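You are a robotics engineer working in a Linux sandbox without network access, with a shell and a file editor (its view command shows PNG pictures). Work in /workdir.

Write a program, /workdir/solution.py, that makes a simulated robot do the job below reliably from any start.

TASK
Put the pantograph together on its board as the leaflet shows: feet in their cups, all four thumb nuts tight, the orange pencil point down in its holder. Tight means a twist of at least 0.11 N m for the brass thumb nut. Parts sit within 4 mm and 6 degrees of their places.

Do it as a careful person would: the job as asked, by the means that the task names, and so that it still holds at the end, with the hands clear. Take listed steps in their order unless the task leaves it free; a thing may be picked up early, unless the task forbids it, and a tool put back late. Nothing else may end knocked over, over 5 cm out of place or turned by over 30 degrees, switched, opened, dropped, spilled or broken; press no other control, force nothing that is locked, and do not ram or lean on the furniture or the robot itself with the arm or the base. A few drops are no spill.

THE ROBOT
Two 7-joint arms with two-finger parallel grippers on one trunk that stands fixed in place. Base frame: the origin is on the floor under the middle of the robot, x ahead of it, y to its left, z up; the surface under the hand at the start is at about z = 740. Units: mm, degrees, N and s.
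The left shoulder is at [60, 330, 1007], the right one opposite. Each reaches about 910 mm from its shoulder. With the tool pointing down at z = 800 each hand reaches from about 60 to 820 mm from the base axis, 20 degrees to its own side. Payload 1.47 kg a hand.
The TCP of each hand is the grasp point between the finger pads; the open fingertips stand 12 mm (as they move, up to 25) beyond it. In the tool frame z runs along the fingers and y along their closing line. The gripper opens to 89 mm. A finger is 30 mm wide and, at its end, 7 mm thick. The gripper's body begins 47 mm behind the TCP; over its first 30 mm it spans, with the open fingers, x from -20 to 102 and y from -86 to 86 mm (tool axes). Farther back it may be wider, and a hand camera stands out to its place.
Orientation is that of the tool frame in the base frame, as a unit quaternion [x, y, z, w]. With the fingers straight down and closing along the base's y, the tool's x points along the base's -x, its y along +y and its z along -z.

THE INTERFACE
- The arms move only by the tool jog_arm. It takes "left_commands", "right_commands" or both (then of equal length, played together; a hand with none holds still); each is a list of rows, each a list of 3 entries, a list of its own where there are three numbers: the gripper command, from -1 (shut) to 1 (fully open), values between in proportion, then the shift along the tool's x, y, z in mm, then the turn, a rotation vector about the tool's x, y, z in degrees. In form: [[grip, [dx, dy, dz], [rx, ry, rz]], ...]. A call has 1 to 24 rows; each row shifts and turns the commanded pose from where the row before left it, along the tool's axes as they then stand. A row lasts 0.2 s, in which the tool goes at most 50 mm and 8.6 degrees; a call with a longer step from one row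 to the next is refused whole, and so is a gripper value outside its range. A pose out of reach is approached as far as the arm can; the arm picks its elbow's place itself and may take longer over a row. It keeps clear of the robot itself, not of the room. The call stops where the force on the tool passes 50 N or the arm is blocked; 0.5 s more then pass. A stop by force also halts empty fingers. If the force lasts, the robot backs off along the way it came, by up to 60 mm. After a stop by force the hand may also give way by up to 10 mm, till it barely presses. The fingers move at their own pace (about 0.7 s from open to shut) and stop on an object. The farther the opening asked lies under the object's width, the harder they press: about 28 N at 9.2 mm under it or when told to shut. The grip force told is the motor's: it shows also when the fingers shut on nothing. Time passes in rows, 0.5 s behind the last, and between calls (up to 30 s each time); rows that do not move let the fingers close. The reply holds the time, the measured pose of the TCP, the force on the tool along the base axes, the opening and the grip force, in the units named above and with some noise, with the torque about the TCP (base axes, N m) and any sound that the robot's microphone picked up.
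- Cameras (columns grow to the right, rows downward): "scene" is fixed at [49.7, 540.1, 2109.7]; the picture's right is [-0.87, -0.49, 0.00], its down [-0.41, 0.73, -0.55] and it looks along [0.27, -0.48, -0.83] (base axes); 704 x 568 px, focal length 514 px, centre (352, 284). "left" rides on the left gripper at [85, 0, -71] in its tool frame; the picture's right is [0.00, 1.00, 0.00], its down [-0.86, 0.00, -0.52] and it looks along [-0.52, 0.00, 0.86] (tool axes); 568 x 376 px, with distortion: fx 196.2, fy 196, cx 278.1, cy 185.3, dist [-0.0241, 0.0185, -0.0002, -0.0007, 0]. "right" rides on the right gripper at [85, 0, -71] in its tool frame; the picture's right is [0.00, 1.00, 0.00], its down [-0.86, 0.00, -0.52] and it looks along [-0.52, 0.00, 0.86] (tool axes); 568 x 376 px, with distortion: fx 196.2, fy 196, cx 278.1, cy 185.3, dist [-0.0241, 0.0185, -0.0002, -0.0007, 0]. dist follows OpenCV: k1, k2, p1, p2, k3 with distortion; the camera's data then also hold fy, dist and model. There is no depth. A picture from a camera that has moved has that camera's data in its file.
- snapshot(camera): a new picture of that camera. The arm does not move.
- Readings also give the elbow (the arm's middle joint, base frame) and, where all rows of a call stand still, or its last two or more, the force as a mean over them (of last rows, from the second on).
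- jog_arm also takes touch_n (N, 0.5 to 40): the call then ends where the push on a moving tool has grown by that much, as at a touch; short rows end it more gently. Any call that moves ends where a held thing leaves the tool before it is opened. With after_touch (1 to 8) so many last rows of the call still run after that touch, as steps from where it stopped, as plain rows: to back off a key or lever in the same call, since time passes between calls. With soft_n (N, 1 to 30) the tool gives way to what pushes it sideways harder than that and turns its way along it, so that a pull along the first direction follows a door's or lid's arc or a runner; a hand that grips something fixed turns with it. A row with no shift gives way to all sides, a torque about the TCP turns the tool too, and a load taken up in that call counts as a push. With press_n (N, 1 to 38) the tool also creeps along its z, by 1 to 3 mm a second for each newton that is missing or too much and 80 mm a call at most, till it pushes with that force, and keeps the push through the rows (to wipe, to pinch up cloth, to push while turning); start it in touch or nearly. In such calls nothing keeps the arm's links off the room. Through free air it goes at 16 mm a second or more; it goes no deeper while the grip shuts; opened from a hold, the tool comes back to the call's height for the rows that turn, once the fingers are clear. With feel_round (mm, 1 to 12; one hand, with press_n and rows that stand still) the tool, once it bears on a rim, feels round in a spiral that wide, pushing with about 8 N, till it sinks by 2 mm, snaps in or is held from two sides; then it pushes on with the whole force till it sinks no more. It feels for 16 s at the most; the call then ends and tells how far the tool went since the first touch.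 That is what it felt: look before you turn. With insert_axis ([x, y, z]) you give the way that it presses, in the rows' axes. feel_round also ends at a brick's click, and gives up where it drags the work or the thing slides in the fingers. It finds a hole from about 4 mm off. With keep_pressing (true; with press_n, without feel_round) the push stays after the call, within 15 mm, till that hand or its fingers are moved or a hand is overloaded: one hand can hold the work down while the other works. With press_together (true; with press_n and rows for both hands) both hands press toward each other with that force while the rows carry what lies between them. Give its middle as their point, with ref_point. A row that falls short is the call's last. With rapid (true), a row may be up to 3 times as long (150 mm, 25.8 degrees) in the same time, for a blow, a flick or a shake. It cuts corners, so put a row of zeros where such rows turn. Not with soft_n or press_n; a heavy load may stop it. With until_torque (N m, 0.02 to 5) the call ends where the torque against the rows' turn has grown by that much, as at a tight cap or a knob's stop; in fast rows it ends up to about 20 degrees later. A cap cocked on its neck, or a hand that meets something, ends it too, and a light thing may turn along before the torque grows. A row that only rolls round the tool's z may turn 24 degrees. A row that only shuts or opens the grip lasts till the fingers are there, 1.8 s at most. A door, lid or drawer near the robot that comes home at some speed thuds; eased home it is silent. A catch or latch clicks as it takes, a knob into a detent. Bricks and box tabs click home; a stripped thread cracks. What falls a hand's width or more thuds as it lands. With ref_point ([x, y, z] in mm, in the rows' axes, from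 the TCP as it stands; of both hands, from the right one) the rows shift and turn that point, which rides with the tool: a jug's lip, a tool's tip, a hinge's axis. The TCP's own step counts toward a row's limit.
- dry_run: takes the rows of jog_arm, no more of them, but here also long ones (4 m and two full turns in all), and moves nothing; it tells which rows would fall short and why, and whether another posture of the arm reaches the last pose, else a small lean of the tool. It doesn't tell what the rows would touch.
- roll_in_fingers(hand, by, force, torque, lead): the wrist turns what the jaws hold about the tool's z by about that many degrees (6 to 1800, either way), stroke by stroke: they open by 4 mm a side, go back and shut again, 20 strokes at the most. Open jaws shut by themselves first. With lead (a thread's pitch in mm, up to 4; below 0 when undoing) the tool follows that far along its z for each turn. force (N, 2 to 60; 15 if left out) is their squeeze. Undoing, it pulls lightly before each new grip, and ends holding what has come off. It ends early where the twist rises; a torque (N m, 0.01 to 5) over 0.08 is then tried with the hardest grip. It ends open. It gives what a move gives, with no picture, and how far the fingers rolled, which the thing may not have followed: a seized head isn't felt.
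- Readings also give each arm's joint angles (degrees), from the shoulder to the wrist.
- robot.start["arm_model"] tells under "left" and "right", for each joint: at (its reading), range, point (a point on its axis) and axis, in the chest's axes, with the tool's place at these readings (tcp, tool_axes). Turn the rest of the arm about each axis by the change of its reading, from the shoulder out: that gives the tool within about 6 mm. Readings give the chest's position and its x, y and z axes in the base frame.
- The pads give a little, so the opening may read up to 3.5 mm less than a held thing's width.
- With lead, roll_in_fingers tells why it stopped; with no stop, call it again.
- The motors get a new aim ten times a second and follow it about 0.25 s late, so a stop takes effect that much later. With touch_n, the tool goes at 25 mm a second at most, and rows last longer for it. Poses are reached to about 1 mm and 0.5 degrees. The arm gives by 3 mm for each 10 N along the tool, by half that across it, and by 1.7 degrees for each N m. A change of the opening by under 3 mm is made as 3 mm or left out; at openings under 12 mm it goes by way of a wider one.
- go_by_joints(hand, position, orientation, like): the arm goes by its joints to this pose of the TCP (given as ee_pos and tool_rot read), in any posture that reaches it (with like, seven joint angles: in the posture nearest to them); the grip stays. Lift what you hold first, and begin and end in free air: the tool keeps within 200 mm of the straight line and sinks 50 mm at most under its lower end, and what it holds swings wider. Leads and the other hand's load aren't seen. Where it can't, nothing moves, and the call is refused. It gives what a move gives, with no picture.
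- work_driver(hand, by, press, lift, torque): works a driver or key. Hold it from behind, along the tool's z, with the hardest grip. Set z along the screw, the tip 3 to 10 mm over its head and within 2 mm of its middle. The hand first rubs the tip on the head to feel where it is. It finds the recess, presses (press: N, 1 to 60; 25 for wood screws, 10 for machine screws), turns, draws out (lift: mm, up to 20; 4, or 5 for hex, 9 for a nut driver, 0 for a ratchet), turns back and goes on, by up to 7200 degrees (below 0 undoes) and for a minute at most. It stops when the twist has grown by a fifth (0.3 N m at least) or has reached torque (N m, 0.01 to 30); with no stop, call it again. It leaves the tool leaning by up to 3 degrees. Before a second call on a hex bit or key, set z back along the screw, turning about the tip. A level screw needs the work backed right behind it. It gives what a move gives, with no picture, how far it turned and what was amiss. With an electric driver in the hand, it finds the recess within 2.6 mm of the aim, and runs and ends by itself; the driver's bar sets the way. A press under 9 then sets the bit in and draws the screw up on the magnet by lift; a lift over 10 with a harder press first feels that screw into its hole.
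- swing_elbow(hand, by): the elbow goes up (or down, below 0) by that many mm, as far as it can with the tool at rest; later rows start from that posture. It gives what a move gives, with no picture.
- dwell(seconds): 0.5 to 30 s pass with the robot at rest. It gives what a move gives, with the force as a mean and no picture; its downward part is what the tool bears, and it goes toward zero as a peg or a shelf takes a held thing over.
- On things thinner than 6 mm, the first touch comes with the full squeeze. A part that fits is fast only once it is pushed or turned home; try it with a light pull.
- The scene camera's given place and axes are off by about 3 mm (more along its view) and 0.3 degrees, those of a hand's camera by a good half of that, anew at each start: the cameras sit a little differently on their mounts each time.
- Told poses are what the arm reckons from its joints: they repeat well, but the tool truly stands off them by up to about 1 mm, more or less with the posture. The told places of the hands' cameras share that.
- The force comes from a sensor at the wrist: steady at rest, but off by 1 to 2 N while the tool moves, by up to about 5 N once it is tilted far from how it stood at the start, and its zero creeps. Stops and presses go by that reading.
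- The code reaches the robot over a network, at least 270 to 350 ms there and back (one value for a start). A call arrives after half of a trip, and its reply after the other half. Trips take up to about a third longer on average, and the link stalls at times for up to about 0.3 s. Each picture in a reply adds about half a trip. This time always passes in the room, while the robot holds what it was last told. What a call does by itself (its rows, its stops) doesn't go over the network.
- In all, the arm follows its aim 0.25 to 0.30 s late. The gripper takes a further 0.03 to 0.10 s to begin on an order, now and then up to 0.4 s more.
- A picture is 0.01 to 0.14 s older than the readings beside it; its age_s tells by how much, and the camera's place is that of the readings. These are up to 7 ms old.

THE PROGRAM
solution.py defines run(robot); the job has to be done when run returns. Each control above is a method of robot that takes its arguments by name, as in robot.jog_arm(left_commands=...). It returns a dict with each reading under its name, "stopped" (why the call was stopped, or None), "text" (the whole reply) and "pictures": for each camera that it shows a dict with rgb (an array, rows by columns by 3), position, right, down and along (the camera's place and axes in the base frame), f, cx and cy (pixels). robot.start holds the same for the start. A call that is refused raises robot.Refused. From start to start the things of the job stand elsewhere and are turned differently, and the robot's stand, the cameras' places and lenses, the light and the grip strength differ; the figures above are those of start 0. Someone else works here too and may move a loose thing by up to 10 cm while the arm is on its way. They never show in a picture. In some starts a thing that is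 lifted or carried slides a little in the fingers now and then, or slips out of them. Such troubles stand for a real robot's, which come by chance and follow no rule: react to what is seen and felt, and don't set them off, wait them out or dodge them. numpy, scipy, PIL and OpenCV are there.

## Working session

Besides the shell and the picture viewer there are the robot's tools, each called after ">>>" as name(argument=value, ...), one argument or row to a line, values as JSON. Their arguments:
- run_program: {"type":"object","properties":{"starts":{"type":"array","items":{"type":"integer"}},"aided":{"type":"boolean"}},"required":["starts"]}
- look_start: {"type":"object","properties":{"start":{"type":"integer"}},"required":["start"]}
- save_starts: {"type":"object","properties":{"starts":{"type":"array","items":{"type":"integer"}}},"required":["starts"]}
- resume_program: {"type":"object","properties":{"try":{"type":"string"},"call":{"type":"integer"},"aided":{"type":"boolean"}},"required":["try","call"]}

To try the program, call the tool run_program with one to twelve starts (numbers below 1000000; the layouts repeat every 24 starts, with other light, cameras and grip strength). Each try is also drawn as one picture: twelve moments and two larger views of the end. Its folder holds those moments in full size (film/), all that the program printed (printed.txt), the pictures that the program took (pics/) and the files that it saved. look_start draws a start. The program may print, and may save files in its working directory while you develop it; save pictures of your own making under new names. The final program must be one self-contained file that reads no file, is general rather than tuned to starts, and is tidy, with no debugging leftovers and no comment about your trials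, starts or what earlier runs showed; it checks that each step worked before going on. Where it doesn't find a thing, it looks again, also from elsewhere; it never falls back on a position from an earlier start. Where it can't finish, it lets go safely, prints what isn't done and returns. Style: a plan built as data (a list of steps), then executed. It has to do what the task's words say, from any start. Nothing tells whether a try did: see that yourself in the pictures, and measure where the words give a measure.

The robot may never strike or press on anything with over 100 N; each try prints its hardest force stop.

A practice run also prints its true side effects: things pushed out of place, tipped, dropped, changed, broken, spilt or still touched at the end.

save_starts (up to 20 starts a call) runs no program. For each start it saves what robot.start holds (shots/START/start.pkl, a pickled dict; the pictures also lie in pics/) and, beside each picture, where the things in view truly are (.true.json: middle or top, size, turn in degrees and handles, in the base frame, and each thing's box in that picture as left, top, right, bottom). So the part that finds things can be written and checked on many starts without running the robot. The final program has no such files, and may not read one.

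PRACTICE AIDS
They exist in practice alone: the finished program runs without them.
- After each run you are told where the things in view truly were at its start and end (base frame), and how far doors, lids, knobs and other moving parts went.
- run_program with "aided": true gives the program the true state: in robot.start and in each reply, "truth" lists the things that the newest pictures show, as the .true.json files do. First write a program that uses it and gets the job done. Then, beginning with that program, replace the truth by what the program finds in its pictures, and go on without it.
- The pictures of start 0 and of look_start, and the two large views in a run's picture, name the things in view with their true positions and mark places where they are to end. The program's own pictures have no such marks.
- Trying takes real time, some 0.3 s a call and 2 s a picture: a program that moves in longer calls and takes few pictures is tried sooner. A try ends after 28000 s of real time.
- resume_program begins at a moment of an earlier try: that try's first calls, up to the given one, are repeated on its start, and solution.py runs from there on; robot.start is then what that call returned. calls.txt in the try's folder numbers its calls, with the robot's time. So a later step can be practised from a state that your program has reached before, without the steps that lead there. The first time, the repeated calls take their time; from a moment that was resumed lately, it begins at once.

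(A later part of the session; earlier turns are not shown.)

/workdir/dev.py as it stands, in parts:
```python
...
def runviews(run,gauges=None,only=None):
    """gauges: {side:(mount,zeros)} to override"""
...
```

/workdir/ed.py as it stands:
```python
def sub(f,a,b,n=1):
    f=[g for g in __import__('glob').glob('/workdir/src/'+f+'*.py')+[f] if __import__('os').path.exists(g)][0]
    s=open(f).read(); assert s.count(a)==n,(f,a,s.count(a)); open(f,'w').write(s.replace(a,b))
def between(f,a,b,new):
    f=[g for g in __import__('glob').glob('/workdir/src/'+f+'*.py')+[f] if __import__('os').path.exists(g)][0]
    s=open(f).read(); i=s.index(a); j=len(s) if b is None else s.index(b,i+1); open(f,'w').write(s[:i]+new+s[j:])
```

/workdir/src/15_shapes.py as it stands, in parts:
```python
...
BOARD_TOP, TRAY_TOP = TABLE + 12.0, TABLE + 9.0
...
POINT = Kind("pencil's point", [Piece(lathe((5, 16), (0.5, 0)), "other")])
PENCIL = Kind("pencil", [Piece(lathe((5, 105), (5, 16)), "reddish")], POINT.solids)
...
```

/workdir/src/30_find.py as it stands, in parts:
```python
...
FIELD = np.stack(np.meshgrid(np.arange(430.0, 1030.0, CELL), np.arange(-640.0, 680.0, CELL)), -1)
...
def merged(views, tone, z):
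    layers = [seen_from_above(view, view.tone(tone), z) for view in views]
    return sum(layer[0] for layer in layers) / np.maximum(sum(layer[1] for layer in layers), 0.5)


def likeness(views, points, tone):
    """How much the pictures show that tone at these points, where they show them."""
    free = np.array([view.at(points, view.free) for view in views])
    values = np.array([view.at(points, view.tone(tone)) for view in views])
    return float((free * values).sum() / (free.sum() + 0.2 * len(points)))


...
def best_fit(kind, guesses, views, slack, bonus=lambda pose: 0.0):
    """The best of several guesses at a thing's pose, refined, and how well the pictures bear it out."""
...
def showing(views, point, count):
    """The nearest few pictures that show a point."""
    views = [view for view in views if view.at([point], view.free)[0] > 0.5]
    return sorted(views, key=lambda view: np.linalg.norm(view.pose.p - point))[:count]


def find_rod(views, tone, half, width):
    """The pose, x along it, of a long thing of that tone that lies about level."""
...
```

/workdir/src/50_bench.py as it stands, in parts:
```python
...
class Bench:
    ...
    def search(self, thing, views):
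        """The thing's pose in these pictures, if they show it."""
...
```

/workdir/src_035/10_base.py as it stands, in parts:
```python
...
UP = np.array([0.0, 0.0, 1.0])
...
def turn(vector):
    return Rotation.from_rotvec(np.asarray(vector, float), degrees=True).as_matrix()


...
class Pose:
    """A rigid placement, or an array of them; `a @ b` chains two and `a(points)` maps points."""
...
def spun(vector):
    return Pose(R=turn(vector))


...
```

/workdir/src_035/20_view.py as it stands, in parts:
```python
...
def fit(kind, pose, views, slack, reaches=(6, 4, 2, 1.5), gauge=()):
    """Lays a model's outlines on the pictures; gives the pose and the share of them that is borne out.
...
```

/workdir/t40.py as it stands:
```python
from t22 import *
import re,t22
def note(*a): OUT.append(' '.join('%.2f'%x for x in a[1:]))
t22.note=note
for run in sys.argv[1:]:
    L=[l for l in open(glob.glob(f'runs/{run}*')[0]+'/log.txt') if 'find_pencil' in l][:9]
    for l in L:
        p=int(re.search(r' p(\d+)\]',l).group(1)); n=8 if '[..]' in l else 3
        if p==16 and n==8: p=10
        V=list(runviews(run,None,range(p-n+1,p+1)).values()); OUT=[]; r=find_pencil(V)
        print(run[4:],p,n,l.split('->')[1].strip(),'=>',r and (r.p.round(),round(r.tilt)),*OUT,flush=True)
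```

View /workdir/v/a.png

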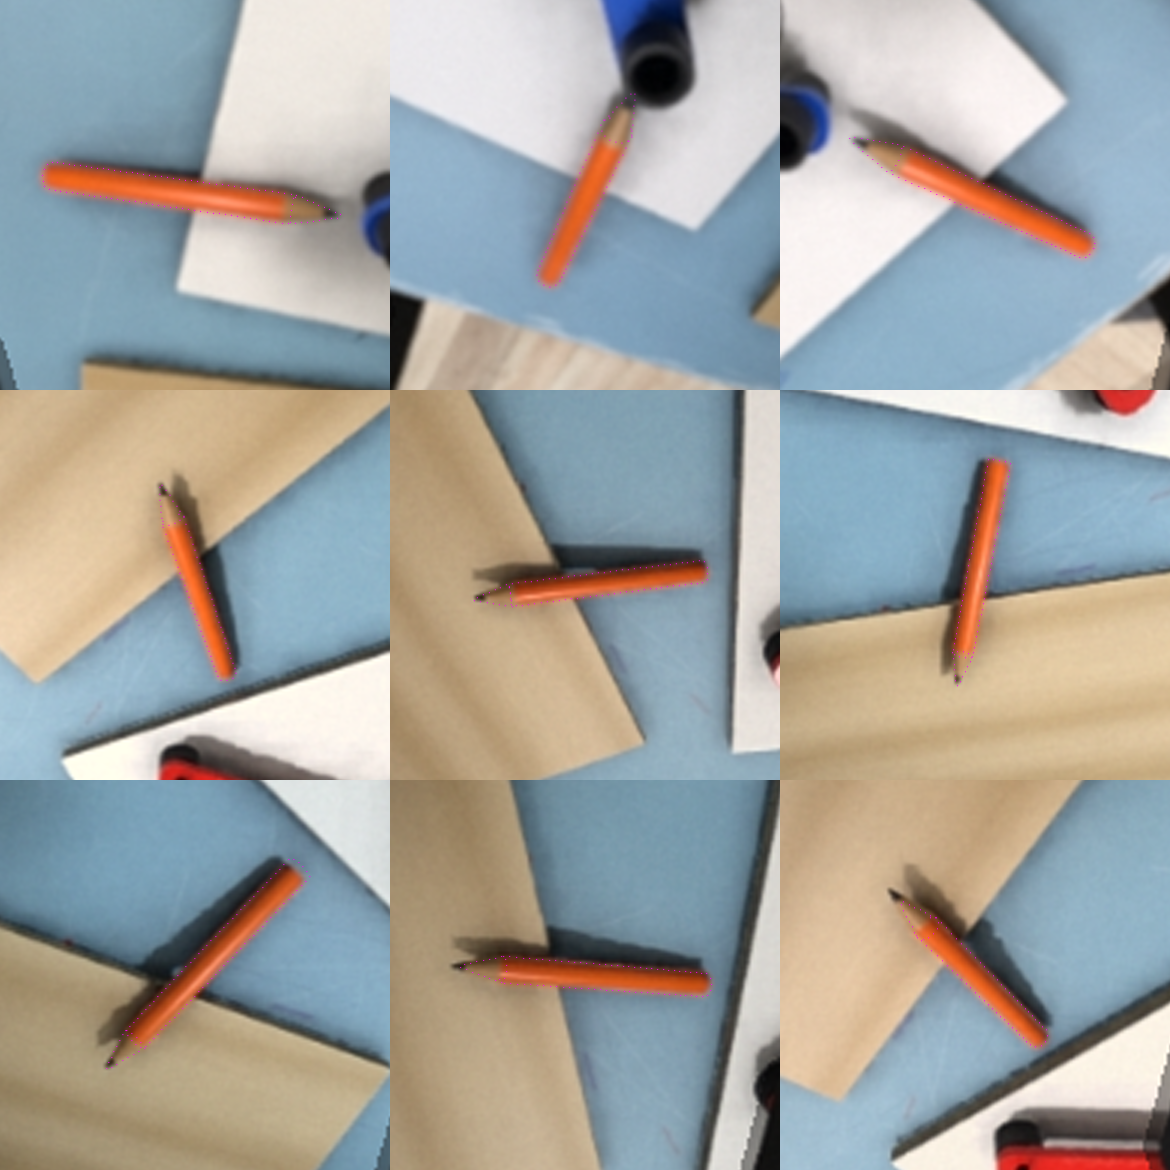

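```bash
cd /workdir && python3 - <<'E'
from ed import *
between('30','def find_pencil','def brass_spots','''def point_shown(pose, views):
    """How well the pictures show the pencil's wooden cone and dark lead where this pose has them."""
    lead = max(likeness(views, pose([height * UP]), "black") for height in (0, 1.5, 3, 4.5))
    note("cues", fit(POINT, pose, views, (0.3, 0.3, 2, 0, 0, 0), (2, 1.5))[1], lead, likeness(views, pose([8 * UP, 11 * UP]), "wood"))
    return fit(POINT, pose, views, (0.3, 0.3, 2, 0, 0, 0), (2, 1.5))[1] + lead + 0.5 * likeness(views, pose([8 * UP, 11 * UP]), "wood")


def find_pencil(views):
    """The pencil's pose, standing or lying: its point, with z toward the blunt end."""
    tries = [(None, 0.3)]
    standing = np.min([merged(views, "orange", z) for z in (808.0, 824.0, 840.0)], 0)
    _, score, _, (col, row) = cv2.minMaxLoc(cv2.GaussianBlur(standing, (0, 0), 1.0))
    if score > 0.15:
        guess = Pose((*FIELD[row, col], TRAY_TOP))
        tries.append(best_fit(PENCIL, [guess], showing(views, guess(80.0 * UP), 4), (4, 4, 2, 3, 3, 0)))
    rod = find_rod(views, "orange", 46.0, 10.0)
    if rod:
        guesses, near = [rod @ spun([0, tilt, 0]) @ Pose(-60.5 * UP) for tilt in (90, 70, 110)], showing(views, rod.p, 4)
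        pose, support = best_fit(PENCIL, guesses, near, (15, 15, 3, 12, 12, 0))
        note("s", support, tries[-1][1])
        tries.append((max(pose, pose @ Pose(121.0 * UP, turn([180, 0, 0])), key=lambda way: point_shown(way, near)), support))
    return max(tries, key=lambda item: item[1])[0]


''')
E
sed -i "s/,\*OUT,flush=True)/,*OUT,sep=' | ',flush=True)/; s/\[:9\]/[:7]/" t40.py; python3 t40.py 040_start26 038_start26 035_start45 035_start37 035_start33 027_start21 026_start18 | sed 's/array//'
```

```text
start26 | 5 | 3 | <[707.  479.  748.5] y0.0 t0.7> | => | (([707., 479., 749.]), 1) | 0.24 0.72 | 0.03 0.00 0.94 | 0.15 0.00 0.94
start26 | 11 | 3 | <[706.2 479.5 748.2] y0.0 t0.3> | => | (([706., 480., 748.]), 0) | 0.24 0.73 | 0.01 0.00 0.94 | 0.21 0.00 0.94
start26 | 16 | 3 | <[780.3  46.5 748.2] y-0.0 t0.8> | => | (([736.,  20., 751.]), 71) | 0.81 0.32 | 0.64 0.27 0.94 | 0.09 0.29 0.07
start26 | 19 | 3 | None | => | (([736.,  20., 753.]), 72) | 0.81 0.27 | 0.56 0.44 0.94 | 0.11 0.04 0.04
start26 | 27 | 8 | <[735.1  20.1 754.2] y29.6 t72.4> | => | (([735.,  20., 754.]), 72) | 0.79 0.30 | 0.48 0.20 0.95 | 0.09 0.30 0.01
start26 | 30 | 3 | None | => | (([736.,  21., 753.]), 71) | 0.76 0.11 | 0.49 0.10 0.91 | 0.05 0.18 0.00
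start26 | 38 | 8 | <[834.7  82.7 792. ] y-150.4 t107.9> | => | (([735.,  20., 753.]), 72) | 0.79 0.30 | 0.51 0.20 0.93 | 0.13 0.24 0.02
start26 | 5 | 3 | <[707.1 479.  748.4] y0.0 t0.7> | => | (([707., 479., 748.]), 1) | 0.23 0.72 | 0.04 0.00 0.94 | 0.16 0.00 0.94
start26 | 10 | 3 | <[625.5 -82.6 765.6] y-172.1 t101.9> | => | (([625., -83., 767.]), 103) | 0.89 0.30 | 0.39 0.00 0.32 | 0.43 0.44 0.94
start26 | 13 | 3 | <[625.9 -82.3 768.3] y-176.5 t102.4> | => | (([625., -82., 768.]), 103) | 0.86 0.30 | 0.25 0.00 0.38 | 0.40 0.53 0.94
start26 | 23 | 3 | <[643.1 -78.8 751.9] y-0.0 t1.9> | => | (([643., -79., 752.]), 2) | 0.14 0.71 | 0.05 0.00 0.26 | 0.04 0.17 0.31
start26 | 28 | 3 | None | => | None | 0.13 0.30 | 0.12 0.77 0.94 | 0.04 0.00 0.22
start26 | 36 | 8 | None | => | None | 0.12 0.30 | 0.05 0.00 0.48 | 0.02 0.06 0.51
start26 | 44 | 8 | None | => | None | 0.12 0.30 | 0.08 0.33 0.87 | 0.06 0.23 0.45
start45 | 10 | 8 | <[714.6 323.5 748.7] y0.0 t0.8> | => | (([713., 322., 751.]), 1) | 0.69 0.69 | 0.01 0.00 0.95 | 0.32 0.18 0.60
start45 | 133 | 3 | <[714.5 323.3 748.6] y0.0 t0.8> | => | (([714., 323., 749.]), 1) | 0.22 0.71 | 0.14 0.01 0.94 | 0.06 0.00 0.89
start45 | 139 | 3 | <[ 521.5 -110.7  756.5] y80.8 t89.9> | => | (([ 521., -111.,  757.]), 90) | 0.90 0.30 | 0.52 0.16 0.94 | 0.19 0.00 0.94
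start37 | 10 | 8 | <[706.1 382.2 749.3] y0.0 t1.2> | => | (([704., 386., 895.]), 179) | 0.83 0.71 | 0.40 0.00 0.95 | 0.13 0.45 0.91
start37 | 147 | 3 | <[706.2 383.5 748.5] y0.0 t0.8> | => | (([706., 383., 748.]), 1) | 0.20 0.72 | 0.00 0.00 0.94 | 0.02 0.02 0.31
start37 | 152 | 3 | <[694.  200.6 748.5] y-0.0 t2.9> | => | (([701., 267., 760.]), 99) | 0.92 0.32 | 0.09 0.39 0.01 | 0.23 0.16 0.94
start37 | 155 | 3 | None | => | (([701., 265., 760.]), 99) | 0.92 0.19 | 0.07 0.40 0.00 | 0.31 0.32 0.94
start37 | 163 | 8 | <[701.5 267.4 760.6] y-96.2 t98.2> | => | (([701., 267., 761.]), 98) | 0.89 0.30 | 0.24 0.46 0.22 | 0.26 0.16 0.95
start37 | 166 | 3 | <[698.6 267.9 753.3] y-93.9 t94.4> | => | (([703., 262., 767.]), 105) | 0.93 0.30 | 0.13 0.49 0.23 | 0.16 0.15 0.94
start33 | 10 | 8 | <[706.  463.4 747.9] y0.0 t0.6> | => | (([705., 464., 746.]), 1) | 0.18 0.78 | 0.03 0.11 0.95 | 0.17 0.00 0.10
start33 | 107 | 8 | <[706.2 462.9 748.1] y0.0 t0.7> | => | (([706., 463., 748.]), 1) | 0.22 0.79 | 0.11 0.00 0.94 | 0.00 0.00 0.00
start33 | 186 | 8 | <[706.4 463.1 747.9] y0.0 t0.6> | => | (([706., 463., 748.]), 1) | 0.22 0.79 | 0.11 0.00 0.94 | 0.00 0.00 0.00
start33 | 211 | 3 | <[705.6 462.5 748.3] y0.0 t0.8> | => | (([706., 462., 748.]), 1) | 0.24 0.73 | 0.03 0.00 0.94 | 0.15 0.00 0.94
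start33 | 224 | 3 | <[553.2 171.8 756. ] y120.6 t89.4> | => | (([553., 172., 756.]), 89) | 0.85 0.30 | 0.04 0.00 0.03 | 0.54 0.48 0.94
start33 | 227 | 3 | <[552.9 171.7 756.5] y120.5 t89.8> | => | (([554., 171., 757.]), 90) | 0.82 0.30 | 0.02 0.00 0.00 | 0.44 0.32 0.94
start33 | 235 | 8 | <[553.  171.8 756.4] y-59.5 t90.1> | => | (([553., 172., 756.]), 90) | 0.85 0.30 | 0.17 0.00 0.09 | 0.52 0.14 0.71
start21 | 10 | 8 | <[714.6 323.3 748.5] y0.0 t0.9> | => | (([716., 324., 751.]), 1) | 0.28 0.70 | 0.17 0.00 0.95 | 0.09 0.00 0.23
start21 | 140 | 3 | <[714.7 323.3 748.7] y0.0 t0.9> | => | (([715., 323., 749.]), 1) | 0.21 0.71 | 0.09 0.01 0.94 | 0.05 0.00 0.91
start21 | 146 | 3 | <[ 521.4 -112.6  756.5] y81.2 t89.9> | => | (([ 521., -113.,  757.]), 90) | 0.92 0.30 | 0.41 0.18 0.94 | 0.16 0.00 0.94
start18 | 10 | 8 | <[663.5 412.6 748. ] y0.0 t0.4> | => | (([664., 414., 772.]), 1) | 0.85 0.71 | 0.39 0.01 0.95 | 0.00 0.00 0.91
start18 | 142 | 3 | <[663.5 412.1 748.3] y0.0 t0.5> | => | (([664., 412., 748.]), 1) | 0.26 0.73 | 0.16 0.00 0.91 | 0.17 0.00 0.48
start18 | 146 | 3 | <[663.1 410.8 748.2] y-0.0 t1.6> | => | (([663., 411., 747.]), 2) | 0.22 0.72 | 0.00 0.00 0.91 | 0.10 0.08 0.31
start18 | 148 | 3 | <[663.4 411.5 748.7] y0.0 t1.3> | => | (([664., 412., 748.]), 1) | 0.25 0.73 | 0.27 0.07 0.94 | 0.07 0.00 0.26
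```

```bash
cd /workdir && python3 - <<'E'
from ed import *
between('30','def point_shown','def brass_spots','''def point_shown(pose, views):
    """How well the pictures show the pencil's wooden cone and dark lead where this pose has them."""
    lead = max(likeness(views, pose([height * UP]), "black") for height in (0.0, 1.5, 3.0, 4.5))
    wood = likeness(views, pose([8.0 * UP, 11.0 * UP]), "wood")
    return fit(POINT, pose, views, (0.3, 0.3, 2, 0, 0, 0), (2, 1.5))[1] + (lead + wood) / 2.0


def find_pencil(views):
    """The pencil's pose, standing or lying: its point, with z toward the blunt end."""
    standing = np.min([merged(views, "orange", z) for z in (808.0, 824.0, 840.0)], 0)
    _, score, _, (col, row) = cv2.minMaxLoc(cv2.GaussianBlur(standing, (0, 0), 1.0))
    if score > 0.15:
        guess = Pose((*FIELD[row, col], TRAY_TOP))
        pose, support = best_fit(PENCIL, [guess], showing(views, guess(80.0 * UP), 4), (4, 4, 2, 3, 3, 0))
        if support > 0.45:
            return pose
    rod = find_rod(views, "orange", 46.0, 10.0)
    if rod is None:
        return None
    guesses, views = [rod @ spun([0, tilt, 0]) @ Pose(-60.5 * UP) for tilt in (90, 70, 110)], showing(views, rod.p, 4)
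    pose, support = best_fit(PENCIL, guesses, views, (15, 15, 3, 12, 12, 0))
    if support < 0.4:
        return None
    return max(pose, pose @ Pose(121.0 * UP, turn([180, 0, 0])), key=lambda way: point_shown(way, views))


''')
E
python3 t40.py 040_start26 038_start26 035_start45 035_start37  026_start18 | sed 's/array//'; cat > t41.py <<'E'
from t22 import *
import re,t22
_b=best_fit
def bf(*a):
    r=_b(*a); OUT.append('%.2f'%r[1]); return r
t22.best_fit=bf
for run in sorted(glob.glob('runs/03[45]*')):
    for l in [l for l in open(run+'/log.txt') if 'find_pencil' in l and ('[..]' not in l or 'p16]' in l)][:2]:
        p=int(re.search(r' p(\d+)\]',l).group(1)); n=8 if '[..]' in l else 3
        if n==8: p=10
        V=list(runviews(run[5:],None,range(p-n+1,p+1)).values()); OUT=[]; r=find_pencil(V); print(*OUT,end='; ',flush=True)
E
python3 t41.py
```

```text
start26 | 5 | 3 | <[707.  479.  748.5] y0.0 t0.7> | => | (([707., 479., 749.]), 1)
start26 | 11 | 3 | <[706.2 479.5 748.2] y0.0 t0.3> | => | (([706., 480., 748.]), 0)
start26 | 16 | 3 | <[780.3  46.5 748.2] y-0.0 t0.8> | => | (([736.,  20., 751.]), 71)
start26 | 19 | 3 | None | => | (([736.,  20., 753.]), 72)
start26 | 27 | 8 | <[735.1  20.1 754.2] y29.6 t72.4> | => | (([735.,  20., 754.]), 72)
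start26 | 30 | 3 | None | => | (([736.,  21., 753.]), 71)
start26 | 38 | 8 | <[834.7  82.7 792. ] y-150.4 t107.9> | => | (([735.,  20., 753.]), 72)
start26 | 5 | 3 | <[707.1 479.  748.4] y0.0 t0.7> | => | (([707., 479., 748.]), 1)
start26 | 10 | 3 | <[625.5 -82.6 765.6] y-172.1 t101.9> | => | (([625., -83., 767.]), 103)
start26 | 13 | 3 | <[625.9 -82.3 768.3] y-176.5 t102.4> | => | (([625., -82., 768.]), 103)
start26 | 23 | 3 | <[643.1 -78.8 751.9] y-0.0 t1.9> | => | (([643., -79., 752.]), 2)
start26 | 28 | 3 | None | => | None
start26 | 36 | 8 | None | => | None
start26 | 44 | 8 | None | => | None
start45 | 10 | 8 | <[714.6 323.5 748.7] y0.0 t0.8> | => | (([713., 322., 751.]), 1)
start45 | 133 | 3 | <[714.5 323.3 748.6] y0.0 t0.8> | => | (([714., 323., 749.]), 1)
start45 | 139 | 3 | <[ 521.5 -110.7  756.5] y80.8 t89.9> | => | (([ 521., -111.,  757.]), 90)
start37 | 10 | 8 | <[706.1 382.2 749.3] y0.0 t1.2> | => | (([706., 384., 749.]), 1)
start37 | 147 | 3 | <[706.2 383.5 748.5] y0.0 t0.8> | => | (([706., 383., 748.]), 1)
start37 | 152 | 3 | <[694.  200.6 748.5] y-0.0 t2.9> | => | (([701., 267., 760.]), 99)
start37 | 155 | 3 | None | => | (([701., 265., 760.]), 99)
start37 | 163 | 8 | <[701.5 267.4 760.6] y-96.2 t98.2> | => | (([701., 267., 761.]), 98)
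start37 | 166 | 3 | <[698.6 267.9 753.3] y-93.9 t94.4> | => | (([703., 262., 767.]), 105)
start18 | 10 | 8 | <[663.5 412.6 748. ] y0.0 t0.4> | => | (([664., 414., 745.]), 1)
start18 | 142 | 3 | <[663.5 412.1 748.3] y0.0 t0.5> | => | (([664., 412., 748.]), 1)
start18 | 146 | 3 | <[663.1 410.8 748.2] y-0.0 t1.6> | => | (([663., 411., 747.]), 2)
start18 | 148 | 3 | <[663.4 411.5 748.7] y0.0 t1.3> | => | (([664., 412., 748.]), 1)
0.77; 0.70; 0.68; 0.72; 0.78; 0.68; 0.74; 0.68; 0.75; 0.70; 0.70; 0.70; 0.72; 0.78; 0.70; 0.74; 0.72; 0.78; 0.68; 0.74; 0.67; 0.76; 0.74; 0.77; 0.70; 0.69; 0.71; 0.74; 0.73; 0.78; 0.71; 0.78; 0.73; 0.76; 0.68; 0.71; 0.72; 0.76; 0.71; 0.70; 0.71; 0.73; 0.69; 0.69; 0.71; 0.78; 0.70; 
```

```bash
cd /workdir && ls && wc -l src/*.py && cat build.sh plan.sh st.sh && cat x12.py
```

```text
__pycache__
build.sh
dbg.py
dev.py
ds.py
e1.py
e2.py
e3.py
e4.py
e5.py
e6.py
e_tmp.py
ed.py
geo.py
lg.sh
mont.py
o1.txt
pics
plan.sh
runs
shots
solution.py
src
src_026
src_027
src_034
src_035
st.py
st.sh
start0
t1.py
t10.py
t11.py
t12.py
t13.py
t14.py
t15.py
t16.py
t17.py
t18.py
t19.py
t2.py
t20.py
t21.py
t22.py
t23.py
t24.py
t25.py
t26.py
t27.py
t28.py
t29.py
t3.py
t30.py
t31.py
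t32.py
t33.py
t34.py
t35.py
t36.py
t37.py
t38.py
t39.py
t4.py
t40.py
t41.py
t5.py
t6.py
t7.py
t8.py
t9.py
truth.py
v
x1.py
x10.py
x11.py
x12.py
x2.py
x3.py
x4.py
x9.py
xlib.py
  173 src/10_base.py
  141 src/15_shapes.py
  229 src/20_view.py
  210 src/30_find.py
  258 src/35_plan.py
  199 src/40_arm.py
  400 src/50_bench.py
  105 src/60_bars.py
  171 src/70_nuts.py
   32 src/80_pencil.py
   76 src/90_plan.py
 1994 total
#!/bin/bash
# build.sh [experiment.py]  -> solution.py
cd /workdir
if [ -n "$1" ]; then cat src/[0-8]*.py "$@" > solution.py; else cat src/*.py > solution.py; fi
python3 -m py_compile solution.py && wc -l solution.py
#!/bin/bash
# plan.sh "python list of step numbers" [resume]: dev build that runs those steps of the plan, saving the state after each
cd /workdir
cat > x9.py <<PY

@guarded
def run(robot):
    bench = load(robot, SAVED) if "$2" else Bench(robot)
    plan = [FIRST_STEP]
    for n in $1:
        if n and len(plan) == 1: plan += assembly_steps(bench.board.pose)
        wrong = carry_out(robot, bench, plan[n]); note('STEP', n, plan[n].words, wrong, STATE['clock'])
        if wrong: print(n, wrong); break
        bench.arms['left'].rest(); save(bench, f's{n}')
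    bench.recover()
    for side in SHOULDER: bench.park(side)
PY
if [ -n "$2" ]; then ./build.sh src/90_plan.py dbg.py st.py x9.py; else ./build.sh src/90_plan.py dbg.py x9.py; fi
#!/bin/bash
# st.sh runprefix name -> st.py with SAVED state; prints the call number
python3 - "$1" "$2" <<'PY'
import sys,glob,zlib,base64,pickle
f=glob.glob(f'/workdir/runs/{sys.argv[1]}*/{sys.argv[2]}.pkl')[0]; b=open(f,'rb').read()
open('/workdir/st.py','w').write('\nSAVED=%r\n'%base64.b64encode(zlib.compress(b)).decode()); print(f,'calls',pickle.loads(b)['calls'])
PY

for n in ('set_aside', 'roofed'): traced(Bench, n)
def dropping(step, get, spot):
    first = [True]
    def action(bench, *a):
        if not first: return step.action(bench, *a)
        planned = get(bench, *a); first.clear(); arm = bench.hold.arm; bench.carry(eased(arm.side, bench.hold.tool_for(Pose(spot(planned), planned.R)), 630.0) @ bench.hold.pose)
        arm.grip(arm.opening + 8); arm.rest(); arm.grip(0.0); note('DROPPED', bench.hold.thing.pose); raise Trouble('dropped')
    return step._replace(action=action)
def get_pencil(bench, doubt): return bench.fetch(bench.parts[PENCIL], in_holder(bench.where(BLUE)), doubt)
@guarded
def run(robot):
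    bench = load(robot, SAVED); plan = assembly_steps(bench.board.pose); B = bench.board.pose
    get_pencil(bench, 0); bench.carry(bench.hold.thing.pose.shifted([-40, -100, 10])); bench.recover()
    for at in ((-15, 15), (30, -30), (70, 40), (-60, 0)):
        s = dropping(plan[-1], get_pencil, lambda p: B([*at, 54.0]))
        wrong = carry_out(robot, bench, s); note('STEP', s.words, wrong)
        if wrong: break
    bench.recover()
    for side in SHOULDER: bench.park(side)
```

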